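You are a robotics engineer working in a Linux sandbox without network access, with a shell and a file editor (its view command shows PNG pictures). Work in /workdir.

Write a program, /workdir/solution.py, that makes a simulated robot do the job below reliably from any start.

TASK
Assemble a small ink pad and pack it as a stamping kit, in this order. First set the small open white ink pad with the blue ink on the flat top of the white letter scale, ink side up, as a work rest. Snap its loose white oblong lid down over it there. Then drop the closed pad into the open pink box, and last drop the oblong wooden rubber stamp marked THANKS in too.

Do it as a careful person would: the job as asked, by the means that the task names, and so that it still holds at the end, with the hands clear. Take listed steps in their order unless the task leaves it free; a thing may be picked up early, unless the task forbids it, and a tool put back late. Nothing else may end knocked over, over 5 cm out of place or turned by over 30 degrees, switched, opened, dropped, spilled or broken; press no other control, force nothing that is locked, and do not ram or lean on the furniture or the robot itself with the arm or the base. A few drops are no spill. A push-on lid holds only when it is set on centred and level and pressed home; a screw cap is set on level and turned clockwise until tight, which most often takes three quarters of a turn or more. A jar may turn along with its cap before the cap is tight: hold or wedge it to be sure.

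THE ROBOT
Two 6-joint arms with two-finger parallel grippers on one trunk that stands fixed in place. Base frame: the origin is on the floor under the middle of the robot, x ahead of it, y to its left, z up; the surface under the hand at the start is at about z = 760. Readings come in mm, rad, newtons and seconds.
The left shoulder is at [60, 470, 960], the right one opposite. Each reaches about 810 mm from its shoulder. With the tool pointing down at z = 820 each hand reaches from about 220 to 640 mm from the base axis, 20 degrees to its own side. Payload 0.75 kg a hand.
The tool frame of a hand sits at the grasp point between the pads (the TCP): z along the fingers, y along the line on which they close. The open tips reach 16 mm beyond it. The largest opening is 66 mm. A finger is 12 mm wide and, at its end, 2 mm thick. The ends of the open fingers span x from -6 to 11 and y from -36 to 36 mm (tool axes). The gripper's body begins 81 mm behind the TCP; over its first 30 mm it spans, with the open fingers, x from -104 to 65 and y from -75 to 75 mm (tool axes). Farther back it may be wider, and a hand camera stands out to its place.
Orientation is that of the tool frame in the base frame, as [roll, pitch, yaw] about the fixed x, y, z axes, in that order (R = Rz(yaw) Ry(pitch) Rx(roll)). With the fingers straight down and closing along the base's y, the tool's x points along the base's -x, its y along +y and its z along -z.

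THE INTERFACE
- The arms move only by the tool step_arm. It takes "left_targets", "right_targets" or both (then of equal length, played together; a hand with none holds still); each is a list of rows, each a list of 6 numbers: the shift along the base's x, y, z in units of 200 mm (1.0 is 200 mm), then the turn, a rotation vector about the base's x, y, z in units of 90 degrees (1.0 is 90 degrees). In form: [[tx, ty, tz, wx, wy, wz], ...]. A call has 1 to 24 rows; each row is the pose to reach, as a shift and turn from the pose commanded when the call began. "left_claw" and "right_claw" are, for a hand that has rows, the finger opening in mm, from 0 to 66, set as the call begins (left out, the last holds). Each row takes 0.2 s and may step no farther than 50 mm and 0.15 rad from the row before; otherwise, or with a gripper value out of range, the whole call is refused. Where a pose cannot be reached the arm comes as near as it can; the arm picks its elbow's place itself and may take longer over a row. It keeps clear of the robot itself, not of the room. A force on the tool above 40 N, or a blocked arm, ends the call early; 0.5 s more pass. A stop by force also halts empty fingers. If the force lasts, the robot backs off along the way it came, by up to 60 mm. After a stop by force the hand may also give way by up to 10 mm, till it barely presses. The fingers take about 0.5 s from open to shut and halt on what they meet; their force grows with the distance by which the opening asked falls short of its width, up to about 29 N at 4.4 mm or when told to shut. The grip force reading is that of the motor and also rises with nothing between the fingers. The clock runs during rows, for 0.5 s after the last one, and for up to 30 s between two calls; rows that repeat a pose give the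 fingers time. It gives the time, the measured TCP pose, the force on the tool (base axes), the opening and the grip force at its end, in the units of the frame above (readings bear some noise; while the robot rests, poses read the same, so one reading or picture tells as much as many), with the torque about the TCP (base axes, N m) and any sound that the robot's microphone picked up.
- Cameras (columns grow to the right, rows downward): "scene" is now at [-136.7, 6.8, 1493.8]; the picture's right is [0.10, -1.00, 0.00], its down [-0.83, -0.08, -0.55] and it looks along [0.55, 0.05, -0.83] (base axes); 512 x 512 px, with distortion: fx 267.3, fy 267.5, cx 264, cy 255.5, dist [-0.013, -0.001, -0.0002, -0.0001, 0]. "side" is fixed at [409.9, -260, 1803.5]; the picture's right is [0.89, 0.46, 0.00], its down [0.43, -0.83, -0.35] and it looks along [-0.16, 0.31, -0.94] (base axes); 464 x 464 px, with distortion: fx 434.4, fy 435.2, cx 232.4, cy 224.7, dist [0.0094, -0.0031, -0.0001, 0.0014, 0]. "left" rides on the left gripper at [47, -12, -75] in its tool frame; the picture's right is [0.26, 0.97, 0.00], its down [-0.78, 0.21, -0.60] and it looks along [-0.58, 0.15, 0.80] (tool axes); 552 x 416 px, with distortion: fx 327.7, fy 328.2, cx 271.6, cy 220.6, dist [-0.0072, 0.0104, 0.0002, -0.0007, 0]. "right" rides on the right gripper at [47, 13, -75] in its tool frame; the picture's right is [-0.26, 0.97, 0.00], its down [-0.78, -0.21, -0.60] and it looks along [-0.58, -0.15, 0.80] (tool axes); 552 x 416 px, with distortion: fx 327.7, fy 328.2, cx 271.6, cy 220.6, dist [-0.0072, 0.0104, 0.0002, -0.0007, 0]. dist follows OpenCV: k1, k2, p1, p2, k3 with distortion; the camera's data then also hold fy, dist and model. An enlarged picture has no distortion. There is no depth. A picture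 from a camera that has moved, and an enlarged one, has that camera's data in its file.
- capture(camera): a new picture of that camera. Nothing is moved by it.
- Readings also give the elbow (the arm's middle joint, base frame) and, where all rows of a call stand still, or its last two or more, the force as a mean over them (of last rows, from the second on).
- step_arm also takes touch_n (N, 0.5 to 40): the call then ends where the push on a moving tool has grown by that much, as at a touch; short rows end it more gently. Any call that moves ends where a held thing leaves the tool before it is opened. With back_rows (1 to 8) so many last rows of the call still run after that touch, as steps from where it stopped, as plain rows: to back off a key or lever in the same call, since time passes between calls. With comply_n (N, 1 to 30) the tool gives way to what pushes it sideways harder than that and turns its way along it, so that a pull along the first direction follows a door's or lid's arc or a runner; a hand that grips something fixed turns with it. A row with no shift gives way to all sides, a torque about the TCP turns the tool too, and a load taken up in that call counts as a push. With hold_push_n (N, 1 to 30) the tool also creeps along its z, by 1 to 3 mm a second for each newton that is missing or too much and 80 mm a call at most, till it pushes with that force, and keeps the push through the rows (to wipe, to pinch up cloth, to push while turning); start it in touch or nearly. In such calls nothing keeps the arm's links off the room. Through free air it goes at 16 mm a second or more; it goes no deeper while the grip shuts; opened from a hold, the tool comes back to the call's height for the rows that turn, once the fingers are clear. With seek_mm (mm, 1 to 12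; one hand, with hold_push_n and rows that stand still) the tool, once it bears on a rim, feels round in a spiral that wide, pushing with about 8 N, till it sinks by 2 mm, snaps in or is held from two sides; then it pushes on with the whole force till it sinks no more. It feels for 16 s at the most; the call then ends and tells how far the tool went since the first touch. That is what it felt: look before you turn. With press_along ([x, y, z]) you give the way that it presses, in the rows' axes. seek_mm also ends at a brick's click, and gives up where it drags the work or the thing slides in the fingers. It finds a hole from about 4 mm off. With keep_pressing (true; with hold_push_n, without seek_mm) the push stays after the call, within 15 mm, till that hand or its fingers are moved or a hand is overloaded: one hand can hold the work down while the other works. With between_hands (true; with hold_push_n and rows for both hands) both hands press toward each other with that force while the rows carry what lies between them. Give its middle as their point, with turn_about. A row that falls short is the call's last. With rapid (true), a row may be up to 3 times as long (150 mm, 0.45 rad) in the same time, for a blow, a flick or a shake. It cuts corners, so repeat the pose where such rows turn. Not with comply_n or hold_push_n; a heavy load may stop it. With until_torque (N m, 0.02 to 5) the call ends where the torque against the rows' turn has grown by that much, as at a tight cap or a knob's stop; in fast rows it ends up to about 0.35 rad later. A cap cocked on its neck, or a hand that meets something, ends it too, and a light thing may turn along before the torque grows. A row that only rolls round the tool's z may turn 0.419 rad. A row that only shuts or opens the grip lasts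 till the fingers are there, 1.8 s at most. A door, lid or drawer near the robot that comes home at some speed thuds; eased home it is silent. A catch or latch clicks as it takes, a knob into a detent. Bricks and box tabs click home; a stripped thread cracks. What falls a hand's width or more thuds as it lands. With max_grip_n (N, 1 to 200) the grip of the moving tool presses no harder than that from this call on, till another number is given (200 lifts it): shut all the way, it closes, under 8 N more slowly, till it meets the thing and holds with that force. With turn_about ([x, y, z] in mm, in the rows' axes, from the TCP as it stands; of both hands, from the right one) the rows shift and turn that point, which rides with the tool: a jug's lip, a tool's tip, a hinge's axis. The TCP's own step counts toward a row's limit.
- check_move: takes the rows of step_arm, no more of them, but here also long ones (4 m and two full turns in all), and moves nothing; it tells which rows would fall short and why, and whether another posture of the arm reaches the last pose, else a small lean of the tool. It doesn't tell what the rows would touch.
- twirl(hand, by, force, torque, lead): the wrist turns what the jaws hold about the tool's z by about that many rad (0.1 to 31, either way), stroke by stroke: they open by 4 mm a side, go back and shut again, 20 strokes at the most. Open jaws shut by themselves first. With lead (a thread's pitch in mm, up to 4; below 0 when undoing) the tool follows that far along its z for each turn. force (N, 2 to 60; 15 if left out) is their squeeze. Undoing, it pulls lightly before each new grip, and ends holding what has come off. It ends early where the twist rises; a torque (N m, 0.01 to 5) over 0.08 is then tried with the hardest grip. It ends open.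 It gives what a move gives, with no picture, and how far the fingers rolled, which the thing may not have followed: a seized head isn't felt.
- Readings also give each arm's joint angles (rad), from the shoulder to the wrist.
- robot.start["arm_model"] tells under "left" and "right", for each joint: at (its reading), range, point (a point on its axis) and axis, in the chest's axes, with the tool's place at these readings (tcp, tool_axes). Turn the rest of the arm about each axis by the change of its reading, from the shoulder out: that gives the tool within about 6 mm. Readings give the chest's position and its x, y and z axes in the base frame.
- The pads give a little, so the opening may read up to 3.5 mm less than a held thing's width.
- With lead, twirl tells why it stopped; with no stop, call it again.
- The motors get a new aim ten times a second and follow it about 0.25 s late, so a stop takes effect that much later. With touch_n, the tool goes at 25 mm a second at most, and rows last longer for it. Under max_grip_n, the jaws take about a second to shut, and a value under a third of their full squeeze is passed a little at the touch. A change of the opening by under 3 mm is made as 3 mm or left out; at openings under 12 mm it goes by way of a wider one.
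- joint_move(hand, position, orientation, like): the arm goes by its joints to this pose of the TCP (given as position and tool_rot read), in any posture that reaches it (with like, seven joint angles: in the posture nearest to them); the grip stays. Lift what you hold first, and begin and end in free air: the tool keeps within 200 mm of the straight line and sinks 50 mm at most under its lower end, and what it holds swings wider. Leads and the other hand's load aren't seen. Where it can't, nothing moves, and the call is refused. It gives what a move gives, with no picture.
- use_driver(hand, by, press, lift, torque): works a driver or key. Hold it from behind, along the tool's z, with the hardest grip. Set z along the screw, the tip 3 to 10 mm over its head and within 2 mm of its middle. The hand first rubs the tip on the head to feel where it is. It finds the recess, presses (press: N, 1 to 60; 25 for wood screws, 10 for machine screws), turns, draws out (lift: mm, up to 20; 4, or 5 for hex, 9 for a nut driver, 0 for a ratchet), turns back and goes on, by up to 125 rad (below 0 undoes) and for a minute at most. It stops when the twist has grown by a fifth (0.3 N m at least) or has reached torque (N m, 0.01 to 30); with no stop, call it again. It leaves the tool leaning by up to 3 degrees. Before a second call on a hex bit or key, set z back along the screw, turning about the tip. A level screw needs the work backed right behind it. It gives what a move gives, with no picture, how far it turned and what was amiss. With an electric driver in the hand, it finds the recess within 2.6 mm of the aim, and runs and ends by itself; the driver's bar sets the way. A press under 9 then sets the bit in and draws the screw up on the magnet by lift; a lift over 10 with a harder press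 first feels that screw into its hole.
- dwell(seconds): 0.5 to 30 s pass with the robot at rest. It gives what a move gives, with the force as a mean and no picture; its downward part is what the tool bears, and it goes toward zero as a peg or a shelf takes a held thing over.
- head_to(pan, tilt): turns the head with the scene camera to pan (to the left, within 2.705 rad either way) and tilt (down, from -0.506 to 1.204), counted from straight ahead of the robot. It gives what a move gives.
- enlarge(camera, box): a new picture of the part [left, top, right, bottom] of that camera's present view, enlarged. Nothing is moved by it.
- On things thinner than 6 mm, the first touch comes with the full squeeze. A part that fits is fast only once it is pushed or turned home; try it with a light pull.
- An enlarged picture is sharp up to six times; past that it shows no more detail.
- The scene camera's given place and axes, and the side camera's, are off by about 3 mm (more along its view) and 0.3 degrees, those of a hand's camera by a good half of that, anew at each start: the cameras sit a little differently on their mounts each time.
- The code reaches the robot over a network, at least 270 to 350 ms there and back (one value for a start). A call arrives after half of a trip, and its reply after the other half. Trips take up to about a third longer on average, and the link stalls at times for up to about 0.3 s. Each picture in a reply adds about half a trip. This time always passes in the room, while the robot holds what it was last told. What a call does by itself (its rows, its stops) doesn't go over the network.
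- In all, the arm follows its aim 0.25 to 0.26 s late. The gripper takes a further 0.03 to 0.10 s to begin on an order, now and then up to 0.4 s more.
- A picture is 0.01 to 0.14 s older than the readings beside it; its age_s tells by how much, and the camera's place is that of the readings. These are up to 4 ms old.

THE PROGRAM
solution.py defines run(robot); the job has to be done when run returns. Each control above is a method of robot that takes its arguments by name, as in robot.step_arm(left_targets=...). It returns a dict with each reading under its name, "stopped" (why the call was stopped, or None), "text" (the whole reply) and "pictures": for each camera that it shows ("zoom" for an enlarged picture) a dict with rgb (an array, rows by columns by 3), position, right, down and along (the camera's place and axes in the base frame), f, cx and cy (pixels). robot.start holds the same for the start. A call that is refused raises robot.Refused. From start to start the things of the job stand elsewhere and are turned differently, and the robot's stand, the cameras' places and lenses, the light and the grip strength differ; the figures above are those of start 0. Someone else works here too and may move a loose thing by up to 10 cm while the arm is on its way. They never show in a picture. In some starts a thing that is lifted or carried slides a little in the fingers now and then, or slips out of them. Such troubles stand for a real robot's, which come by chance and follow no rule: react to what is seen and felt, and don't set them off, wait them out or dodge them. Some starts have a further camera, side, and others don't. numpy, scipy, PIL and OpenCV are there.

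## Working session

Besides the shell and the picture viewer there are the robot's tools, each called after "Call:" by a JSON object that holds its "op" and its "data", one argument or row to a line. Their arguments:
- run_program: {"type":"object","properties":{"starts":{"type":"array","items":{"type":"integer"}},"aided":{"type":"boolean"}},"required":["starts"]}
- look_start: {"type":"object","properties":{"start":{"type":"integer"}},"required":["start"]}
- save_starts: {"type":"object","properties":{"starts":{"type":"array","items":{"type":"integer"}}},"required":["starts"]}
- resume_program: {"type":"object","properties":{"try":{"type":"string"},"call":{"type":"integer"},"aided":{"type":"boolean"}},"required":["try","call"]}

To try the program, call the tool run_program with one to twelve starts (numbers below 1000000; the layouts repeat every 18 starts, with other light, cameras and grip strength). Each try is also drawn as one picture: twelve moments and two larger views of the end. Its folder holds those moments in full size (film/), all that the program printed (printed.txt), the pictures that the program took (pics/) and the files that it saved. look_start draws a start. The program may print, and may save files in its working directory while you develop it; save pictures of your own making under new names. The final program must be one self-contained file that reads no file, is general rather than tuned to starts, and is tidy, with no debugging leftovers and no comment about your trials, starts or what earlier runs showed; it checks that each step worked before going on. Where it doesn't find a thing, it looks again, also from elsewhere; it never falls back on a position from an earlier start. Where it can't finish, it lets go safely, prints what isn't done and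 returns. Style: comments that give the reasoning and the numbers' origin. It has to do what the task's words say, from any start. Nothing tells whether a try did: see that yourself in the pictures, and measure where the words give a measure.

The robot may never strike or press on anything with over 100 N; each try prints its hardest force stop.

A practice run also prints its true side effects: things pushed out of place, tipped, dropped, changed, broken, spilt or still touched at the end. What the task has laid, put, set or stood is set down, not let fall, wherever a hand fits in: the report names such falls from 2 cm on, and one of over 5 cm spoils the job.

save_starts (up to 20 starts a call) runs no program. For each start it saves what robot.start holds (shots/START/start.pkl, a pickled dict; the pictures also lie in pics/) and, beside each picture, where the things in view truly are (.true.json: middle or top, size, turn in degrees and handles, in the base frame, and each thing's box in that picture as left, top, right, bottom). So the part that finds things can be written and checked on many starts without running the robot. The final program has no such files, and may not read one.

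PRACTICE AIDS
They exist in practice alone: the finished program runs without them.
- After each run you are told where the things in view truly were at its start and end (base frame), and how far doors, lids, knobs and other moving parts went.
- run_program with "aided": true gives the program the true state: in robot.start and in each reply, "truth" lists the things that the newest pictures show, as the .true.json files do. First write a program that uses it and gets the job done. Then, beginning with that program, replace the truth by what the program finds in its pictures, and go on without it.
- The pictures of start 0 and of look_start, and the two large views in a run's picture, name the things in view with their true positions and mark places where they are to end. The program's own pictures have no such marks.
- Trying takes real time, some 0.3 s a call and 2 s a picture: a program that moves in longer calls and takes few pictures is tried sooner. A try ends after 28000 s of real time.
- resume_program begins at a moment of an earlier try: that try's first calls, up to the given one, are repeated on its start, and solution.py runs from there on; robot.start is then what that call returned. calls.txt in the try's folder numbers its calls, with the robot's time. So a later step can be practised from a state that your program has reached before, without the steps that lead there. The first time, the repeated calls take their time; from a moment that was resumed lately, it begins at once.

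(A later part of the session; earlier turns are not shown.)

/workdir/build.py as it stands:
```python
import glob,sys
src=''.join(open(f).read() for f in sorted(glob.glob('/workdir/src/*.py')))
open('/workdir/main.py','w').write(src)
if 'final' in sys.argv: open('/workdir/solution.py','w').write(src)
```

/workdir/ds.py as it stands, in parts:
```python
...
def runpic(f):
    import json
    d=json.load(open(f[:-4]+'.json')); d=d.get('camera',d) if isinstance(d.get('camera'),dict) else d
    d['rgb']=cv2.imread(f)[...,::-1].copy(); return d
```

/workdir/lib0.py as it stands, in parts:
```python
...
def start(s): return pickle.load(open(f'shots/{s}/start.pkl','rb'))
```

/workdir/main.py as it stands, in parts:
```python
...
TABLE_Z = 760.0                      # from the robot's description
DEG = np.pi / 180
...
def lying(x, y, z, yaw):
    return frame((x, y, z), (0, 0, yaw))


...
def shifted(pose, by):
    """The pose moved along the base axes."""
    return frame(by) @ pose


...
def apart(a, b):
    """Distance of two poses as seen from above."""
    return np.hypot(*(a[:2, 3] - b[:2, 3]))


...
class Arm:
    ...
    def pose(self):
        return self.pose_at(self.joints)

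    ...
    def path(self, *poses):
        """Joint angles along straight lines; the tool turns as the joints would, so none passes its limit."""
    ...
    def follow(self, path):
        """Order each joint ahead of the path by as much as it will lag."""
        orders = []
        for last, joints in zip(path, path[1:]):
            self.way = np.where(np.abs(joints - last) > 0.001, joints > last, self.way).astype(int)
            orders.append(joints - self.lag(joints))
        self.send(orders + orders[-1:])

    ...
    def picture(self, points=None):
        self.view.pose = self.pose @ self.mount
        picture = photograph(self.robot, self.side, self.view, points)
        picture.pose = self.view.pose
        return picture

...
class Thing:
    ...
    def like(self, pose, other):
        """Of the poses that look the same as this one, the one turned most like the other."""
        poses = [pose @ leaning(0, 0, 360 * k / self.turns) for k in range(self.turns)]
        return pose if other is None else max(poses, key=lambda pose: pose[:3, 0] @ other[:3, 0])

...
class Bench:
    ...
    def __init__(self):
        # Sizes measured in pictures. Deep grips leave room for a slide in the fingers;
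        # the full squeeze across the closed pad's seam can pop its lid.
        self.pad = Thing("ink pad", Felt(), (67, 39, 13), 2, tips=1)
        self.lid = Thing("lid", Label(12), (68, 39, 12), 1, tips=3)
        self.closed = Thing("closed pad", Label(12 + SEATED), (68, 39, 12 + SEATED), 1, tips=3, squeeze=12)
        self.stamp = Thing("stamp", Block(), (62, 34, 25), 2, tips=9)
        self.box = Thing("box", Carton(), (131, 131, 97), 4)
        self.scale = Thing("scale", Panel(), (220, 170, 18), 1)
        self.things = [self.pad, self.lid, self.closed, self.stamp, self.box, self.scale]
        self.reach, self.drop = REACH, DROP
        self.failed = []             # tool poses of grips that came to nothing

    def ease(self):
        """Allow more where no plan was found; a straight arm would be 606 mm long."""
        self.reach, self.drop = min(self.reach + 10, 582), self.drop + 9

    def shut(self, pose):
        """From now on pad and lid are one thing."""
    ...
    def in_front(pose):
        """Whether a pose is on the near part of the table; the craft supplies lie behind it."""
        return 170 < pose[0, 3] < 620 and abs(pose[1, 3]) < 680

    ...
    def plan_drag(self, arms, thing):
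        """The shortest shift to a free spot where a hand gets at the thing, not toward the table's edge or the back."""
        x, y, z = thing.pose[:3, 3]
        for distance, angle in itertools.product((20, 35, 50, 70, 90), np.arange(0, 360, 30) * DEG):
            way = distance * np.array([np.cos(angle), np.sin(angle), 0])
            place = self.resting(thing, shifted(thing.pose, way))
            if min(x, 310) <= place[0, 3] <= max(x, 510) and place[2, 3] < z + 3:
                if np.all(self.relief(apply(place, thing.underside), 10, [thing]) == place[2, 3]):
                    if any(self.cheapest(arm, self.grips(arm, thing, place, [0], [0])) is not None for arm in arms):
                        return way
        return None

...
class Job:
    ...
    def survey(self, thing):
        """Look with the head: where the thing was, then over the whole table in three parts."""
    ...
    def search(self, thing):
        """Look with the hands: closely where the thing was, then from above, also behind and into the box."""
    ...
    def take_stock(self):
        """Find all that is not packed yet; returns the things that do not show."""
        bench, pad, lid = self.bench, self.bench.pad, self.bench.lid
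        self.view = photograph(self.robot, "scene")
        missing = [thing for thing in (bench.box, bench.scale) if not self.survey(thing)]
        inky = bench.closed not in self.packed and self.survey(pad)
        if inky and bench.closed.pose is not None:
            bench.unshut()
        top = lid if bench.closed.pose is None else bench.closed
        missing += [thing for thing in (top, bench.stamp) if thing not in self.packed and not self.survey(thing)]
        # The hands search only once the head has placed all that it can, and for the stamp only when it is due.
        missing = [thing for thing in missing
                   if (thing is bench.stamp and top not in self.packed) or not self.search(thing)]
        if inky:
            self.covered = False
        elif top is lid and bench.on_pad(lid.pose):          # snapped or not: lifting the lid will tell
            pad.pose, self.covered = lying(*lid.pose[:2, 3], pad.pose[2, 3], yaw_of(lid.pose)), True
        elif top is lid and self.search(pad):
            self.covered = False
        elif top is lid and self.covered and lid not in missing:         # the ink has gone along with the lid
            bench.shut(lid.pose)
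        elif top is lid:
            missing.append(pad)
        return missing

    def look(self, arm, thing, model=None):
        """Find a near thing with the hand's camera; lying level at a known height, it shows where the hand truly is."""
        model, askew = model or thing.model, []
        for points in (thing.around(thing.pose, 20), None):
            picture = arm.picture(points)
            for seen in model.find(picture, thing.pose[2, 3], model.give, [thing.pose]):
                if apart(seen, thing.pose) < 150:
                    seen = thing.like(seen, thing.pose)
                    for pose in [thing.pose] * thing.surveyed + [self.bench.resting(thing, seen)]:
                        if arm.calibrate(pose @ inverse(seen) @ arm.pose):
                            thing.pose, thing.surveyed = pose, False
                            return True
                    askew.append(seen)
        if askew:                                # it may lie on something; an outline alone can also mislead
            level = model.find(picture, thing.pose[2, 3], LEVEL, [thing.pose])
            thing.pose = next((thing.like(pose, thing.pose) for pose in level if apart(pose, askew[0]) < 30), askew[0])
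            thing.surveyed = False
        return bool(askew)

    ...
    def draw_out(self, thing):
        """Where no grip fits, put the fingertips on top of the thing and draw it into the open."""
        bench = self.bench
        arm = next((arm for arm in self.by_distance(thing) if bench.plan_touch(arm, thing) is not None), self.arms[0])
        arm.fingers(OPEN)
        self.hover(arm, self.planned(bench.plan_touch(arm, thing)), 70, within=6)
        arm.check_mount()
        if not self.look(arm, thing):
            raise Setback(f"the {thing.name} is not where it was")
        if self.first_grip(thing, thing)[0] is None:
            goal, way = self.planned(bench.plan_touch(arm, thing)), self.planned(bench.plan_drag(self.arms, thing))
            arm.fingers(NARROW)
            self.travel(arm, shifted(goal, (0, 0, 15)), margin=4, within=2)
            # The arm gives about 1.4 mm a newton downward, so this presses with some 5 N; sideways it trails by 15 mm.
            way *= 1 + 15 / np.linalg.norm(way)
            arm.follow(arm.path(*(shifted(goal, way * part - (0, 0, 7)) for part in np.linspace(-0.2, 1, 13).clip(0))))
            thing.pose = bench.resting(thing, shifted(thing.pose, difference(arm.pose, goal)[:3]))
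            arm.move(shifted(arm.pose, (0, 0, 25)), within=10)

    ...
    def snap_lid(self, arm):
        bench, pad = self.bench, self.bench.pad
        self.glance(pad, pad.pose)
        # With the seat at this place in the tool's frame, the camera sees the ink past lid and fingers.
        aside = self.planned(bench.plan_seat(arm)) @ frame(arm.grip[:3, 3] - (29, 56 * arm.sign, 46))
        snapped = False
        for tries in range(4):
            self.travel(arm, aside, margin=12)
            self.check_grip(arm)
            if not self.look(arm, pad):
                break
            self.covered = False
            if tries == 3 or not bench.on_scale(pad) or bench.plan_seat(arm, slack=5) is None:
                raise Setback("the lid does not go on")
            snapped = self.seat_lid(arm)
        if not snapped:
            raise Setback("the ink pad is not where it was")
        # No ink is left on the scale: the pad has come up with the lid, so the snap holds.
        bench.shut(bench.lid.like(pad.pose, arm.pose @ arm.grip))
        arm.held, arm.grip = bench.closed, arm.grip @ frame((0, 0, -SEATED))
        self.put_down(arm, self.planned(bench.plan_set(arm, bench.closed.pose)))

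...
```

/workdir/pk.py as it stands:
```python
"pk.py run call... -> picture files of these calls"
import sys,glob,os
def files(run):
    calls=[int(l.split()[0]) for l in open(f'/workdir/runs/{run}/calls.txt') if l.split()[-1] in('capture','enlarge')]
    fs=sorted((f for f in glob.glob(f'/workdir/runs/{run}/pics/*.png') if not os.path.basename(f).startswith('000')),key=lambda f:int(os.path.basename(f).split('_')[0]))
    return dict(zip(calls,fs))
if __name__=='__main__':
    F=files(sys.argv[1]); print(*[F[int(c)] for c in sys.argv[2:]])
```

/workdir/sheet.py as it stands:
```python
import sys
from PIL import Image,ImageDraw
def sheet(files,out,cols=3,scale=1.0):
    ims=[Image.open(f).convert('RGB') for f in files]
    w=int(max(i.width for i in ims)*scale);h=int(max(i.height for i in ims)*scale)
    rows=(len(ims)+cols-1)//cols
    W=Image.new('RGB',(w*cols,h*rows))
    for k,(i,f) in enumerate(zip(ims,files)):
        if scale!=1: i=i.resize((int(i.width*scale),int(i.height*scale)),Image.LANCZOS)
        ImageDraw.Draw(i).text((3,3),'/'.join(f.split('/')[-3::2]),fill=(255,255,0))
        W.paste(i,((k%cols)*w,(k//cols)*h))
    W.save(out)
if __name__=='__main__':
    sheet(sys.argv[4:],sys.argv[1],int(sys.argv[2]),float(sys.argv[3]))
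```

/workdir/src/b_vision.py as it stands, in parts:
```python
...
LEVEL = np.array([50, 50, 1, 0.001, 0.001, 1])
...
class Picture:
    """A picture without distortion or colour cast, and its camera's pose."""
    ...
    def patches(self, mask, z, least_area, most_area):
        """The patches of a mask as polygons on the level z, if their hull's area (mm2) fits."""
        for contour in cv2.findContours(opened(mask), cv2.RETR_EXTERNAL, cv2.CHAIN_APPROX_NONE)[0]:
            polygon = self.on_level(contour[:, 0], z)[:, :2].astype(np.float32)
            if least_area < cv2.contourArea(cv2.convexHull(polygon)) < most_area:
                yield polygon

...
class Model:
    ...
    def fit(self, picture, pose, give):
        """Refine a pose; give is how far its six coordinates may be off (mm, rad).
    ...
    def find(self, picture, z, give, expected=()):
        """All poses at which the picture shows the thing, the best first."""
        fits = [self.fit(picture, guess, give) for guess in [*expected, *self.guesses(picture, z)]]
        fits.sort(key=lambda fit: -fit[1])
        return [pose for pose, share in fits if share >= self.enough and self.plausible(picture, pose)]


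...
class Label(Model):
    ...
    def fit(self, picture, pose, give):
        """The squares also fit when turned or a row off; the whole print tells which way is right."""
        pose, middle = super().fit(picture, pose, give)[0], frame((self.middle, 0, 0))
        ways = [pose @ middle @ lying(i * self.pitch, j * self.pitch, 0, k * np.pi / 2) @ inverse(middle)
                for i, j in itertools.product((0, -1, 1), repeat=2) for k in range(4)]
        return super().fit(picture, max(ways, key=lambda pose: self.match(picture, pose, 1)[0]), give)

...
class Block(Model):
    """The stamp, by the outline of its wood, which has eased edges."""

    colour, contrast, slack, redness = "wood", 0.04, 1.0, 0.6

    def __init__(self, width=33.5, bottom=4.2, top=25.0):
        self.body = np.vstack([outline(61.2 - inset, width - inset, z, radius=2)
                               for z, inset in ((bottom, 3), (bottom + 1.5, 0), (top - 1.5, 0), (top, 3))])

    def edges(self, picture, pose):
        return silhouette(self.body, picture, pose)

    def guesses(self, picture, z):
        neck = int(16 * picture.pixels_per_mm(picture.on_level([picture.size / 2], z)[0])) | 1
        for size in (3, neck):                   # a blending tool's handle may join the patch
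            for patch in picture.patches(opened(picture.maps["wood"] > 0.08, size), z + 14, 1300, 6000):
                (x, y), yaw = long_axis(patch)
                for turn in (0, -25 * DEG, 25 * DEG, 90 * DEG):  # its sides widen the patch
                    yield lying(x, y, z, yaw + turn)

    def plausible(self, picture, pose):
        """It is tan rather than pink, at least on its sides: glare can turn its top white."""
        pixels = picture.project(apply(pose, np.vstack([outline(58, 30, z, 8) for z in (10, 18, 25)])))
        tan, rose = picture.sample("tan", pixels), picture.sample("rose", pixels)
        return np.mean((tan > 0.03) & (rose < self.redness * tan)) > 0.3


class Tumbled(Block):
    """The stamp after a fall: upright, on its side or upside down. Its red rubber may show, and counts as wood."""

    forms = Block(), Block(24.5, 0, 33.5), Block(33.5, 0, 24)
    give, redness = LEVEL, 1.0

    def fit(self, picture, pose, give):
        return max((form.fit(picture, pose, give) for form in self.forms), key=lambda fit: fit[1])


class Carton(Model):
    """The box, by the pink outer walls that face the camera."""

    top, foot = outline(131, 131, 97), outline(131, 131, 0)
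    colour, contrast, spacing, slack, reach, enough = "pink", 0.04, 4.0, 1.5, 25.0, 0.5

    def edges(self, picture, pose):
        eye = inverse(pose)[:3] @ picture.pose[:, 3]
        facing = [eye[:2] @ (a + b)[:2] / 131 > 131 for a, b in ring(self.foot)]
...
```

View /workdir/pics/a.png

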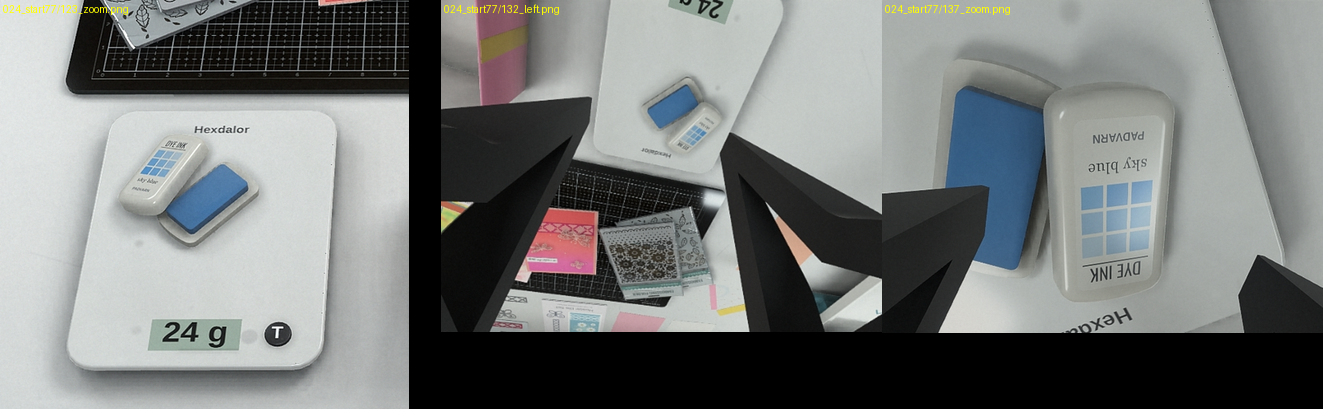

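```bash
cd /workdir; export OMP_NUM_THREADS=1; cat > sub.py <<'E'
def sub(f,a,b):
    s=open(f).read(); assert s.count(a)==1,(f,a,s.count(a)); open(f,'w').write(s.replace(a,b))
G,V,A,B,J='src/a_geometry.py','src/b_vision.py','src/c_arm.py','src/d_bench.py','src/e_job.py'
E
python3 - <<'E'
from sub import *
sub(V,'"wood", 0.04, 1.0, 0.6','"wood", 0.04, 1.2, 0.6')
sub(V,'give, redness = LEVEL, 1.0\n','give, redness, enough = LEVEL, 1.0, 0.65\n')
sub(V,'''class Carton(Model):''','''class Handles(Model):
    """The row of upright blending tools. From the head they look like one long, narrow patch of wood."""

    def guesses(self, picture, z):
        for patch in picture.patches(picture.maps["wood"] > 0.08, z, 9000, 16000):
            depth, width = np.ptp(patch, axis=0)
            if depth > 2 * width:
                yield lying(*patch[np.argmin(patch[:, 0])] + (40, 0), z, 0)


class Carton(Model):''')
sub(B,'''        self.things = [self.pad, self.lid, self.closed, self.stamp, self.box, self.scale]
''','''        self.tools = Thing("blending tools", Handles(), (80, 44, 75), 1)        # the two within reach
        self.things = [self.pad, self.lid, self.closed, self.stamp, self.box, self.scale, self.tools]
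''')
sub(B,'''        self.reach, self.drop = min(self.reach + 10, 582), self.drop + 9
''','''        self.reach, self.drop = min(self.reach + 10, 582), self.drop + 9
        self.tools.size[:2] *= 0.9
''')
sub(B,'itertools.product((20, 35, 50, 70, 90), np.arange(0, 360, 30) * DEG)','itertools.product((20, 35, 50, 70, 100, 130), np.arange(0, 360, 20) * DEG)')
sub(J,'''        missing = [thing for thing in (bench.box, bench.scale) if not self.survey(thing)]
''','''        if bench.tools.pose is None:
            bench.tools.pose = next(bench.tools.model.guesses(self.view, TABLE_Z), None)
        missing = [thing for thing in (bench.box, bench.scale) if not self.survey(thing)]
''')
sub(J,'''        if askew:                                # it may lie on something; an outline alone can also mislead
            level = model.find(picture, thing.pose[2, 3], LEVEL, [thing.pose])
            thing.pose = next((thing.like(pose, thing.pose) for pose in level if apart(pose, askew[0]) < 30), askew[0])
            thing.surveyed = False
''','''        if askew:                                # it leans on something, unless a level pose fits about as well
            least = model.fit(picture, askew[0], model.give)[1] - 0.1
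            level = [thing.like(pose, thing.pose) for pose in model.find(picture, thing.pose[2, 3], LEVEL, [thing.pose])
                     if apart(pose, askew[0]) < 30 and model.fit(picture, pose, LEVEL)[1] > least]
            thing.pose, thing.surveyed = (level + askew)[0], False
''')
sub(J,'(29, 56 * arm.sign, 46)','(16, 62 * arm.sign, 52)')
E
python3 build.py; python3 - <<'E'
import sys,pk,ds,glob,re,numpy as np,cv2
from main import *
np.set_printoptions(precision=0,suppress=True,linewidth=200)
for r in sorted(glob.glob('runs/02[1234]_*')):
    r=r[5:]; F=pk.files(r); d=ds.runpic(F[min(F)]); p=Picture(d)
    sc=re.search(r'glance scale.*TRUE \[([-\d.]+), ([-\d.]+)',open(f'runs/{r}/log.txt').read()); sc=np.array([float(x) for x in sc.groups()])
    print(r[9:],[g[:2,3]-sc-(190,-525) for g in Handles().guesses(p,760)],end='; ')
E
sed -n 1,60p t7.py; sed -n '/DRAW_OUT/,/TAKE/p' runs/024_start74/log.txt | cut -c1-200
```

```text
38 [array([ 44., -18.])]; 40 [array([30.,  9.])]; 43 [array([28., -5.]), array([2893., -278.])]; 44 [array([34., 15.])]; 45 [array([35., -7.])]; 46 [array([19.,  5.])]; 47 [array([28., -5.]), array([2969., -517.])]; 49 [array([23., -8.])]; 40 [array([30.,  9.])]; 44 [array([33., -6.])]; 51 [array([ 35., -13.])]; 52 [array([31., -1.])]; 53 [array([33., 13.])]; 54 [array([ 29., -10.])]; 55 [array([32.,  2.])]; 56 [array([27., -1.])]; 57 [array([27., -8.])]; 58 [array([24., -6.])]; 59 [array([32.,  5.])]; 60 [array([33., -1.])]; 61 [array([40.,  4.])]; 62 [array([32., -7.]), array([2018.,   86.])]; 63 [array([29., -6.])]; 64 [array([25.,  3.])]; 65 [array([27., 14.])]; 66 [array([-619., 1080.]), array([34., -8.])]; 60 [array([ 32., -15.])]; 73 [array([26., -3.])]; 74 [array([ 34., -12.])]; 77 [array([41., 11.])]; import sys,time; from main import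 *
import lib0
np.set_printoptions(linewidth=200,suppress=True,precision=0)
def setup(s):
    class R: start=lib0.start(s)
    T=lib0.truth(s); b=Bench(); L,Rr=Arm(R,'left'),Arm(R,'right')
    for t,n,o in((b.pad,'blue dye ink pad',90),(b.lid,'blue dye pad lid',90),(b.stamp,'wooden stamp',0),(b.box,'gift box',0),(b.scale,'letter scale',90)):
        t.pose=lying(*T[n]['centre'][:2],760,(T[n]['yaw']+o)*DEG)
    return R,b,L,Rr
def desc(a,tool,ref):
    if tool is None: return 'NONE'
    r=inverse(ref)@tool@inverse(DOWN); z=r[:3,2]
    return f"{a.side[0]}{r[:3,3]} p{np.degrees(np.arcsin(z[0])):.0f} r{np.degrees(np.arcsin(z[1])):.0f} s{a.stretch(tool):.0f}"
def take(b,a,t):
    g=b.plan_grip(a,t); d=desc(a,g,t.pose)
    if g is not None: a.held,a.grip=t,inverse(g)@t.pose
    return d
if __name__=='__main__':
  for s in (map(int,sys.argv[1:]) if sys.argv[1:] else range(18)):
    t0=time.time(); R,b,L,Rr=setup(s); out=[]
    class V:
        @staticmethod
        def bare(p): return p[:,0].min()>b.scale.pose[0,3]-150 and p[:,0].max()<b.scale.pose[0,3]+135 and not np.any(b.scale.covers(p)&(p[:,0]<b.scale.pose[0,3]-72))
    take(b,L,b.pad); g=b.plan_rest(L); b.pad.pose=g@L.grip; L.held=None
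    out.append('lid '+take(b,L,b.lid))
    if L.held and b.plan_seat(L) is None:
        g=b.plan_handover(L,L,V); b.lid.pose=b.resting(b.lid,g@L.grip); L.held=None
        out.append(f"relay {b.lid.pose[:2,3]} "+take(b,L,b.lid)[-12:]); assert b.plan_seat(L) is not None
    b.shut(b.pad.pose); L.held=None
    take(b,L,b.closed); a=L; g=b.plan_release(L)
    if g is None:
        g=b.plan_handover(L,Rr,V)
        if g is None: print(s,out,'NO HANDOVER'); continue
        b.closed.pose=b.resting(b.closed,g@L.grip); L.held=None; out.append(f"relay {b.closed.pose[:2,3]} s{L.stretch(g):.0f} "+take(b,Rr,b.closed)[-12:]); a=Rr; g=b.plan_release(Rr)
    out.append('pad '+desc(a,g,b.box.pose))
    if g is not None: b.closed.pose=b.resting(b.closed,g@a.grip)
    a.held=None; take(b,Rr,b.stamp); g=b.plan_release(Rr); out.append('stamp '+desc(Rr,g,b.box.pose))
    print(s,' | '.join(out).replace('.','').replace('  ',' '),f"{time.time()-t0:.0f}s")
[41 58s] DRAW_OUT ink pad
[42 65s]   fingers 54.0 53.8 0.1
[44 73s]   move l 2 [313.  296.3 859. ] [ 0.9 -0.2  0.5][ 0.1 -0.1  0.8] F [-9.  8.  2.] s322
[45 73s]  look ink pad True 1 [323.7 287.3 760. ] y0.4 t0.0 err [ 1.1 -3.5 -0.1][-1.  -1.3  3.8] new [ 0.2 -1.3  0.8][ 0.3  0.4 -0.2] j5 0.90 sh [1.0, 1.0] TRUE [322.0, 287.0] z760.0 y90.0 t0
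[45 73s]  plan_drag [17.3 10.   0. ]
[46 76s]   fingers 14.0 13.7 0.2
[47 78s]   move l 1 [326.4 285.  804. ] [ 0.7 -0.1 -0.5][ 0.1  0.  -0.1] F [-8.  7.  4.] s327
[49 83s]   move l 1 [356.5 301.6 807.6] [-1.8  1.1 -2.7][ 0.3  0.5 -0.2] F [ -2.  -0. -10.] s344
[49 83s] TAKE left ink pad
```

```bash
cd /workdir; sed -n 44,52p runs/024_start74/calls.txt | cut -c1-400; cat rs.py; ls runs/024_start74; python3 sheet.py pics/a.png 3 0.8 $(python3 pk.py 024_start74 45 52 ) $(ls runs/024_start74/film/* | sed -n 2p)
```

```text
44 73.0 s step_arm
45 73.4 s enlarge
46 75.7 s step_arm
47 78.0 s step_arm
48 81.9 s step_arm
49 83.4 s step_arm
50 85.2 s step_arm
51 88.9 s step_arm
52 89.3 s enlarge
from main import *
import pickle
np.set_printoptions(linewidth=200,suppress=True,precision=1)
FREE=np.array([50,50,50,.1,.1,1])
class Res:
    def __init__(s,robot,f='/workdir/runs/011_start18/state.pkl'):
        S=pickle.load(open(f,'rb'))
        class R: start=S['start']
        a=Arm(R,'left'); a.robot=robot; s.robot=robot
        for k in('order','error','way','mount'): setattr(a,k,S[k])
        a.note(robot.dwell(seconds=.5)); s.a=a; s.grip=S['grip']; s.pad=S['pad']; s.out=open('log.txt','w')
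    def p(s,*x): print(*x,file=s.out,flush=True)
    def truth(s):
        o=s.robot.capture(camera='left'); T={t['name']:t for t in o['truth'] if 'centre' in t}
        if 'blue dye ink pad' not in T: T.update({t['name']:t for t in s.robot.capture(camera='scene')['truth'] if 'centre' in t})
        return ' '.join(f"{n[-3:]} {np.array(T[n]['centre']).astype(int)} y{T[n]['yaw']:.0f} t{T[n]['tilt']} {T[n]['foot_top_z']}" for n in('blue dye ink pad','blue dye pad lid') if n in T)
    def rel(s):
        r=inverse(s.pad)@s.a.pose@s.grip; return np.r_[r[:3,3],Rotation.from_matrix(r[:3,:3]).as_rotvec()/DEG]
    def goal(s,x,y,z,yaw=0): return s.pad@lying(x,y,z,yaw*DEG)@inverse(s.grip)
    def snd(s):
        return [l for l in s.a.reply['text'].split('\n') if 'sound' in l.lower() or 'click' in l.lower()]
    def inhand(s):
        f=Label().find(s.a.picture(apply(s.a.pose,outline(100,70,6))),0,FREE,[s.a.pose@s.grip])
        if not f: return None
        g=inverse(s.a.pose)@f[0]; d=difference(g,s.grip); s.grip=g; return np.r_[d[:3],d[3:]/DEG]
calls.txt
film
film.png
log.txt
pics
printed.txt
solution.py
```

View /workdir/pics/a.png

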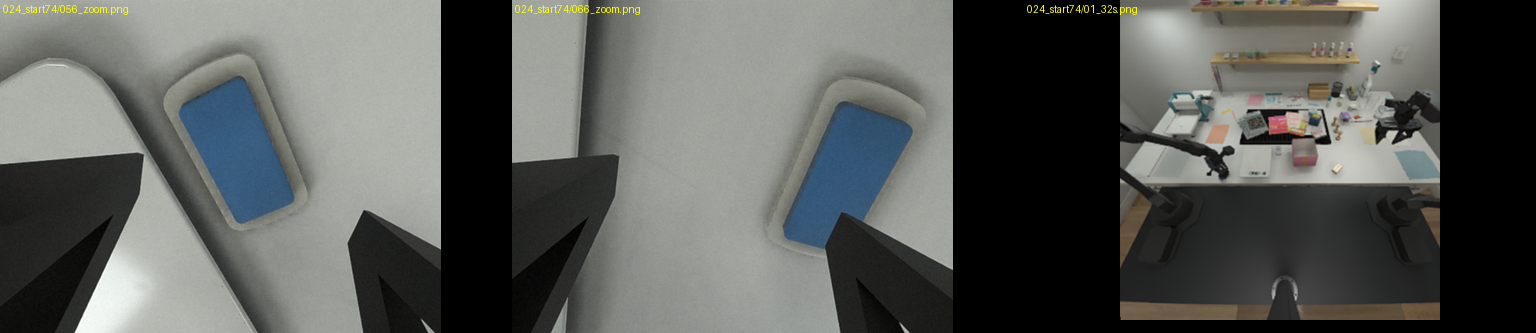

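```bash
cd /workdir; python3 - <<'E'
from sub import *
sub(J,'''            bench.tools.pose = next(bench.tools.model.guesses(self.view, TABLE_Z), None)
''','''            rows = bench.tools.model.guesses(self.view, TABLE_Z)
            bench.tools.pose = next((row for row in rows if bench.in_front(shifted(row, (-60, 0, 0)))), None)
''')
E
python3 build.py; cat > solution.py <<'E'
def run(robot):
    for cam in ('left','scene'):
        o=robot.capture(camera=cam)
        print([(t['name'],t['centre'],t['yaw'],t['tilt']) for t in o['truth'] if 'centre' in t and 'blue dye ink' in t['name']])
    print(robot.start['left_position'])
E
```

```text
(no output)
```

Call:
{"op": "resume_program", "data": {
  "try": "024_start74",
  "call": 48,
  "aided": true
}}

```text
start 74: the program ran to its end; ended at 83 s after 2 calls; force stops 0; side effects: none; picture: runs/025_start74/film.png
truly, at the start (base frame, mm): blue dye ink pad middle [271.0, 340.0, 767.0], turned 51.0 degrees; letter scale pan top [388.0, 170.0, 778.0], turned -90.0 degrees; gift box top [407.0, -111.0, 764.0], turned 93.0 degrees; wooden stamp middle [316.0, -297.0, 772.0], turned -44.0 degrees; letter scale tare button middle [284.0, 115.0, 779.0], slid to -0.0 (shut 0.0, open 2.0); letter scale middle [370.0, 170.0, 769.0], turned -90.0 degrees; gift box middle [407.0, -111.0, 808.0], turned 93.0 degrees; blue dye pad lid middle [460.0, 40.0, 766.0], turned -90.0 degrees
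truly, at the end (base frame, mm): blue dye ink pad middle [342.0, 353.0, 767.0], turned 88.0 degrees; letter scale pan top [388.0, 170.0, 778.0], turned -90.0 degrees; gift box top [407.0, -111.0, 764.0], turned 93.0 degrees; wooden stamp middle [316.0, -297.0, 772.0], turned -44.0 degrees; letter scale middle [370.0, 170.0, 769.0], turned -90.0 degrees; letter scale tare button middle [284.0, 115.0, 779.0], slid to -0.0 (shut 0.0, open 2.0); blue dye pad lid middle [460.0, 40.0, 766.0], turned -90.0 degrees; peach card blank front middle [610.0, 465.0, 764.0], turned to 2.4 degrees (shut 0.0, open 178.0); peach card blank middle [610.0, 465.0, 760.0], turned -92.0 degrees; leaf folder flap middle [657.0, 239.0, 769.0], turned to -0.0 degrees (shut 0.0, open 178.0); flower folder flap middle [689.0, 204.0, 774.0], turned to -0.0 degrees (shut 0.0, open 178.0); leaf folder sleeve middle [684.0, 255.0, 768.0], turned -59.0 degrees; clear top plate middle [382.0, 672.0, 761.0], turned -92.0 degrees; yellow blending tool middle [560.0, -355.0, 796.0], turned -90.0 degrees; flower folder sleeve middle [719.0, 216.0, 773.0], turned -68.0 degrees; gift box middle [407.0, -111.0, 808.0], turned 93.0 degrees
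truly, parts that move: letter scale tare button slides from 0 (shut) to 2 (open) mm: -0 at the start, -0 to -0 on the way, -0 at the end; peach card blank front turns from 0 (shut) to 178 (open) degrees: 2.4 at the start, 2.4 to 2.4 on the way, 2.4 at the end; leaf folder flap turns from 0 (shut) to 178 (open) degrees: -0 at the start, -0 to -0 on the way, -0 at the end; flower folder flap turns from 0 (shut) to 178 (open) degrees: -0 at the start, -0 to -0 on the way, -0 at the end
[('blue dye ink pad', [342.0, 353.0, 767.0], 88.0, 0)]
[('blue dye ink pad', [342.0, 353.0, 767.0], 88.0, 0)]
[354.9, 305.0, 782.1]
```

```bash
cd /workdir; cat > solution.py <<'E'
import numpy as np
def run(robot):
    def show(tag,r):
        o=robot.capture(camera='left')
        print(tag,r['left_position'],r['left_wrist_force'],[(t['centre'],t['yaw'],t['tilt']) for t in o['truth'] if 'centre' in t and 'blue dye ink' in t['name']])
    show('0',robot.start)
    for d in [(0,0,-12),(0,0,-8),(0,0,-8),(0,0,-8),(7,4,0),(7,4,0),(7,4,0),(7,4,0),(7,4,0),(7,4,0)]:
        show(d,robot.step_arm(left_targets=[[x/200 for x in d]+[0,0,0]]*2))
E
```

```text
(no output)
```

Call:
{"op": "resume_program", "data": {
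  "try": "024_start74",
  "call": 47,
  "aided": true
}}

```text
start 74: the program ran to its end; ended at 97 s after 21 calls; force stops 1, the hardest at 40 N; side effects: none; picture: runs/026_start74/film.png
truly, at the start (base frame, mm): blue dye ink pad middle [271.0, 340.0, 767.0], turned 51.0 degrees; letter scale pan top [388.0, 170.0, 778.0], turned -90.0 degrees; gift box top [407.0, -111.0, 764.0], turned 93.0 degrees; wooden stamp middle [316.0, -297.0, 772.0], turned -44.0 degrees; letter scale tare button middle [284.0, 115.0, 779.0], slid to -0.0 (shut 0.0, open 2.0); letter scale middle [370.0, 170.0, 769.0], turned -90.0 degrees; gift box middle [407.0, -111.0, 808.0], turned 93.0 degrees; blue dye pad lid middle [460.0, 40.0, 766.0], turned -90.0 degrees
truly, at the end (base frame, mm): blue dye ink pad middle [342.0, 353.0, 767.0], turned 88.0 degrees; letter scale pan top [388.0, 170.0, 778.0], turned -90.0 degrees; gift box top [407.0, -111.0, 764.0], turned 93.0 degrees; wooden stamp middle [316.0, -297.0, 772.0], turned -44.0 degrees; letter scale middle [370.0, 170.0, 769.0], turned -90.0 degrees; letter scale tare button middle [284.0, 115.0, 779.0], slid to -0.0 (shut 0.0, open 2.0); blue dye pad lid middle [460.0, 40.0, 766.0], turned -90.0 degrees; peach card blank front middle [610.0, 465.0, 764.0], turned to 2.4 degrees (shut 0.0, open 178.0); peach card blank middle [610.0, 465.0, 760.0], turned -92.0 degrees; leaf folder flap middle [657.0, 239.0, 769.0], turned to -0.0 degrees (shut 0.0, open 178.0); flower folder flap middle [689.0, 204.0, 774.0], turned to -0.0 degrees (shut 0.0, open 178.0); leaf folder sleeve middle [684.0, 255.0, 768.0], turned -59.0 degrees; clear top plate middle [382.0, 672.0, 761.0], turned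 -92.0 degrees; yellow blending tool middle [560.0, -355.0, 796.0], turned -90.0 degrees; flower folder sleeve middle [719.0, 216.0, 773.0], turned -68.0 degrees; gift box middle [407.0, -111.0, 808.0], turned 93.0 degrees
truly, parts that move: letter scale tare button slides from 0 (shut) to 2 (open) mm: -0 at the start, -0 to -0 on the way, -0 at the end; peach card blank front turns from 0 (shut) to 178 (open) degrees: 2.4 at the start, 2.4 to 2.4 on the way, 2.4 at the end; leaf folder flap turns from 0 (shut) to 178 (open) degrees: -0 at the start, -0 to -0 on the way, -0 at the end; flower folder flap turns from 0 (shut) to 178 (open) degrees: -0 at the start, -0 to -0 on the way, -0 at the end
0 [325.6, 288.7, 803.1] [-7.3, 7.3, 3.2] [([342.0, 353.0, 767.0], 88.0, 0)]
(0, 0, -12) [327.8, 286.6, 793.0] [-2.3, 1.6, 5.8] [([342.0, 353.0, 767.0], 88.0, 0)]
(0, 0, -8) [328.9, 286.1, 785.7] [-0.8, 0.6, 5.3] [([342.0, 353.0, 767.0], 88.0, 0)]
(0, 0, -8) [329.3, 285.8, 778.6] [0.2, 0.5, 6.0] [([342.0, 353.0, 767.0], 88.0, 0)]
(0, 0, -8) [329.7, 285.9, 775.5] [-1.9, 2.4, 27.7] [([342.0, 353.0, 767.0], 88.0, 0)]
(7, 4, 0) [330.2, 286.3, 775.6] [-21.3, 6.9, 26.1] [([342.0, 353.0, 767.0], 88.0, 0)]
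(7, 4, 0) [329.8, 285.9, 775.6] [4.3, -3.8, 3.6] [([342.0, 353.0, 767.0], 88.0, 0)]
(7, 4, 0) [335.0, 291.1, 776.0] [-10.1, 4.5, 2.8] [([342.0, 353.0, 767.0], 88.0, 0)]
(7, 4, 0) [343.4, 294.1, 777.3] [-9.1, 3.5, 3.1] [([342.0, 353.0, 767.0], 88.0, 0)]
(7, 4, 0) [349.6, 297.8, 777.4] [-12.2, 4.9, 3.4] [([342.0, 353.0, 767.0], 88.0, 0)]
(7, 4, 0) [357.3, 300.9, 777.6] [-12.7, 5.7, 3.3] [([342.0, 353.0, 767.0], 88.0, 0)]
```

```bash
cd /workdir; export OMP_NUM_THREADS=1; python3 - <<'E'
from sub import *
sub(J,'''            # The arm gives about 1.4 mm a newton downward, so this presses with some 5 N; sideways it trails by 15 mm.
            way *= 1 + 15 / np.linalg.norm(way)
            arm.follow(arm.path(*(shifted(goal, way * part - (0, 0, 7)) for part in np.linspace(-0.2, 1, 13).clip(0))))
''','''            # Aimed 5 mm too low, the soft arm presses with 4 to 15 N; sideways it then trails by some 15 mm.
            way *= 1 + 15 / np.linalg.norm(way)
            arm.follow(arm.path(*(shifted(goal, way * part - (0, 0, 5)) for part in np.linspace(-0.2, 1, 13).clip(0))))
''')
E
python3 build.py; printf "import sys; sys.path.insert(0,'/workdir')\nfrom wrap import run\n" > solution.py; cp solution.py solution_wrap.py; awk 'length>120' main.py; timeout 500 python3 fuzz.py 0 6 0.05 2>&1 | tail -8
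```

```text
0 ok Done. bugs 0 2 11s 
1 ok Done. bugs 0 2 19s 
2 ok Done. bugs 0 2 17s 
3 ok Done. bugs 0 4 18s 
4 ok Done. bugs 0 2 24s 
5 ok Done. bugs 0 2 13s 
```

Call:
{"op": "run_program", "data": {
  "starts": [91,92,95],
  "aided": true
}}

```text
start 91: the program ran to its end; ended at 607 s after 278 calls; force stops 0; side effects: none; picture: runs/027_start91/film.png
truly, at the start (base frame, mm): blue dye ink pad middle [436.0, 397.0, 767.0], turned -45.0 degrees; letter scale pan top [388.0, 170.0, 778.0], turned -90.0 degrees; gift box top [420.0, -128.0, 764.0], turned 177.0 degrees; wooden stamp middle [471.0, -322.0, 772.0], turned 165.0 degrees; gift box middle [420.0, -128.0, 808.0], turned 177.0 degrees; letter scale middle [370.0, 170.0, 769.0], turned -90.0 degrees; letter scale tare button middle [284.0, 115.0, 779.0], slid to -0.0 (shut 0.0, open 2.0); blue dye pad lid middle [460.0, 40.0, 766.0], turned -90.0 degrees; pink dye pad lid middle [589.0, -207.0, 778.0], turned -66.0 degrees; pink dye ink pad middle [589.0, -207.0, 773.0], turned -66.0 degrees; coral dye pad lid middle [606.0, -244.0, 778.0], turned -66.0 degrees; leaf folder flap middle [657.0, 239.0, 769.0], turned to -0.0 degrees (shut 0.0, open 178.0); orange card flap middle [635.0, -75.0, 768.0], turned to -0.0 degrees (shut 0.0, open 178.0); leaf embossing folder middle [657.0, 239.0, 767.0], turned -59.0 degrees; coral dye ink pad middle [606.0, -244.0, 773.0], turned -66.0 degrees; yellow blending tool middle [560.0, -355.0, 796.0], turned -90.0 degrees
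truly, at the end (base frame, mm): blue dye ink pad middle [420.0, -104.0, 771.0], turned 88.0 degrees; letter scale pan top [388.0, 170.0, 778.0], turned -90.0 degrees; gift box top [420.0, -128.0, 764.0], turned 177.0 degrees; wooden stamp middle [419.0, -148.0, 781.0], turned 177.0 degrees; yellow blending tool middle [560.0, -355.0, 796.0], turned -90.0 degrees; letter scale middle [370.0, 170.0, 769.0], turned -90.0 degrees; clear top plate middle [382.0, 672.0, 761.0], turned -92.0 degrees; letter scale tare button middle [284.0, 115.0, 779.0], slid to -0.0 (shut 0.0, open 2.0); gift box middle [420.0, -128.0, 808.0], turned 177.0 degrees; peach card blank front middle [610.0, 465.0, 764.0], turned to 2.4 degrees (shut 0.0, open 178.0); peach card blank middle [610.0, 465.0, 760.0], turned -92.0 degrees; pink blending tool middle [630.0, -355.0, 796.0], turned -90.0 degrees; blue dye pad lid middle [420.0, -104.0, 776.0], turned 87.0 degrees
truly, parts that move: letter scale tare button slides from 0 (shut) to 2 (open) mm: -0 at the start, -0 to -0 on the way, -0 at the end; leaf folder flap turns from 0 (shut) to 178 (open) degrees: -0 at the start, -0 to -0 on the way, -0 at the end; orange card flap turns from 0 (shut) to 178 (open) degrees: -0 at the start, -0 to -0 on the way, -0 at the end; flower folder flap turns from 0 (shut) to 178 (open) degrees: -0 at the start, -0 to -0 on the way, -0 at the end; peach card blank front turns from 0 (shut) to 178 (open) degrees: 2.4 at the start, 2.4 to 2.4 on the way, 2.4 at the end; top paper chest drawer slides from 0 (shut) to 495 (open) mm: 0 at the start, 0 to 0 on the way, 0 at the end; embosser crank turns from 0 (shut) to 360 (open) degrees: -0 at the start, -0 to -0 on the way, -0 at the end; second paper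 chest drawer slides from 0 (shut) to 495 (open) mm: 0 at the start, 0 to 0 on the way, 0 at the end
102 Setback: dropped on purpose
238 Setback: dropped on purpose
278 Done.

start 92: the program ran to its end; ended at 630 s after 280 calls; force stops 0; side effects: none; picture: runs/027_start92/film.png
truly, at the start (base frame, mm): blue dye ink pad middle [271.0, 340.0, 767.0], turned 51.0 degrees; letter scale pan top [388.0, 170.0, 778.0], turned -90.0 degrees; gift box top [407.0, -111.0, 764.0], turned 93.0 degrees; wooden stamp middle [316.0, -297.0, 772.0], turned -44.0 degrees; gift box middle [407.0, -111.0, 808.0], turned 93.0 degrees; letter scale tare button middle [284.0, 115.0, 779.0], slid to -0.0 (shut 0.0, open 2.0); letter scale middle [370.0, 170.0, 769.0], turned -90.0 degrees; blue dye pad lid middle [460.0, 40.0, 766.0], turned -90.0 degrees; pink dye pad lid middle [589.0, -207.0, 778.0], turned -66.0 degrees; pink dye ink pad middle [589.0, -207.0, 773.0], turned -66.0 degrees; coral dye pad lid middle [606.0, -244.0, 778.0], turned -66.0 degrees; orange card flap middle [635.0, -75.0, 768.0], turned to -0.0 degrees (shut 0.0, open 178.0); coral dye ink pad middle [606.0, -244.0, 773.0], turned -66.0 degrees; yellow blending tool middle [560.0, -355.0, 796.0], turned -90.0 degrees; orange greeting card middle [677.0, -88.0, 767.0], turned -111.0 degrees; leaf folder flap middle [657.0, 239.0, 769.0], turned to -0.0 degrees (shut 0.0, open 178.0)
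truly, at the end (base frame, mm): blue dye ink pad middle [408.0, -137.0, 771.0], turned 89.0 degrees; letter scale pan top [388.0, 170.0, 778.0], turned -90.0 degrees; gift box top [407.0, -111.0, 764.0], turned 93.0 degrees; wooden stamp middle [407.0, -89.0, 776.0], turned 4.0 degrees; yellow blending tool middle [560.0, -355.0, 796.0], turned -90.0 degrees; letter scale middle [370.0, 170.0, 769.0], turned -90.0 degrees; clear top plate middle [382.0, 672.0, 761.0], turned -92.0 degrees; letter scale tare button middle [284.0, 115.0, 779.0], slid to -0.0 (shut 0.0, open 2.0); blue dye pad lid middle [408.0, -137.0, 776.0], turned -91.0 degrees; gift box middle [407.0, -111.0, 808.0], turned 93.0 degrees; peach card blank front middle [610.0, 465.0, 764.0], turned to 2.4 degrees (shut 0.0, open 178.0); peach card blank middle [610.0, 465.0, 760.0], turned -92.0 degrees; pink blending tool middle [630.0, -355.0, 796.0], turned -90.0 degrees
truly, parts that move: letter scale tare button slides from 0 (shut) to 2 (open) mm: -0 at the start, -0 to -0 on the way, -0 at the end; orange card flap turns from 0 (shut) to 178 (open) degrees: -0 at the start, -0 to -0 on the way, -0 at the end; leaf folder flap turns from 0 (shut) to 178 (open) degrees: -0 at the start, -0 to -0 on the way, -0 at the end; peach card blank front turns from 0 (shut) to 178 (open) degrees: 2.4 at the start, 2.4 to 2.4 on the way, 2.4 at the end; flower folder flap turns from 0 (shut) to 178 (open) degrees: -0 at the start, -0 to -0 on the way, -0 at the end; dragonfly greeting card front turns from 0 (shut) to 178 (open) degrees: -0 at the start, -0 to -0 on the way, -0 at the end
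30 Setback: dropped on purpose
194 Setback: dropped on purpose
280 Done.

start 95: the program ran to its end; ended at 647 s after 305 calls; force stops 0; side effects: none; picture: runs/027_start95/film.png
truly, at the start (base frame, mm): blue dye ink pad middle [378.0, 326.0, 767.0], turned 90.0 degrees; letter scale pan top [388.0, 170.0, 778.0], turned -90.0 degrees; gift box top [353.0, -64.0, 764.0], turned 175.0 degrees; wooden stamp middle [254.0, -243.0, 772.0], turned -172.0 degrees; gift box middle [353.0, -64.0, 808.0], turned 175.0 degrees; letter scale tare button middle [284.0, 115.0, 779.0], slid to -0.0 (shut 0.0, open 2.0); letter scale middle [370.0, 170.0, 769.0], turned -90.0 degrees; blue dye pad lid middle [460.0, 40.0, 766.0], turned -90.0 degrees; pink dye pad lid middle [589.0, -207.0, 778.0], turned -66.0 degrees; pink dye ink pad middle [589.0, -207.0, 773.0], turned -66.0 degrees; coral dye pad lid middle [606.0, -244.0, 778.0], turned -66.0 degrees; coral dye ink pad middle [606.0, -244.0, 773.0], turned -66.0 degrees; orange card flap middle [635.0, -75.0, 768.0], turned to -0.0 degrees (shut 0.0, open 178.0); yellow blending tool middle [560.0, -355.0, 796.0], turned -90.0 degrees; orange greeting card middle [677.0, -88.0, 767.0], turned -111.0 degrees
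truly, at the end (base frame, mm): blue dye ink pad middle [385.0, 169.0, 785.0], turned 48.0 degrees; letter scale pan top [388.0, 170.0, 778.0], turned -90.0 degrees; gift box top [353.0, -64.0, 764.0], turned 175.0 degrees; wooden stamp middle [254.0, -243.0, 772.0], turned -172.0 degrees; letter scale middle [370.0, 170.0, 769.0], turned -90.0 degrees; yellow blending tool middle [560.0, -355.0, 796.0], turned -90.0 degrees; blue dye pad lid middle [361.0, 130.0, 784.0], turned -140.0 degrees; clear top plate middle [382.0, 672.0, 761.0], turned -92.0 degrees; letter scale tare button middle [284.0, 115.0, 779.0], slid to -0.0 (shut 0.0, open 2.0); peach card blank front middle [610.0, 465.0, 764.0], turned to 2.4 degrees (shut 0.0, open 178.0); peach card blank middle [610.0, 465.0, 760.0], turned -92.0 degrees; pink blending tool middle [630.0, -355.0, 796.0], turned -90.0 degrees; gift box middle [353.0, -64.0, 808.0], turned 175.0 degrees
truly, parts that move: letter scale tare button slides from 0 (shut) to 2 (open) mm: -0 at the start, -0 to -0 on the way, -0 at the end; orange card flap turns from 0 (shut) to 178 (open) degrees: -0 at the start, -0 to -0 on the way, -0 at the end; peach card blank front turns from 0 (shut) to 178 (open) degrees: 2.4 at the start, 2.4 to 2.4 on the way, 2.4 at the end; leaf folder flap turns from 0 (shut) to 178 (open) degrees: -0 at the start, -0 to -0 on the way, -0 at the end; flower folder flap turns from 0 (shut) to 178 (open) degrees: -0 at the start, -0 to -0 on the way, -0 at the end; dragonfly greeting card front turns from 0 (shut) to 178 (open) degrees: -0 at the start, -0 to -0 on the way, -0 at the end
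66 Setback: dropped on purpose
81 Setback: no hand gets to the place
94 Setback: no hand gets to the place
107 Setback: no hand gets to the place
120 Setback: no hand gets to the place
133 Setback: no hand gets to the place
146 Setback: no hand gets to the place
159 Setback: no hand gets to the place
172 Setback: no hand gets to the place
185 Setback: no hand gets to the place
198 Setback: no hand gets to the place
211 Setback: no hand gets to the place
224 Setback: no hand gets to the place
237 Setback: no hand gets to the place
250 Setback: no hand gets to the place
263 Setback: no hand gets to the place
276 Setback: no hand gets to the place
289 Setback: no hand gets to the place
302 Setback: no hand gets to the place
305 Not done: snap the lid on; drop the closed pad into the box; drop the stamp into the box
```

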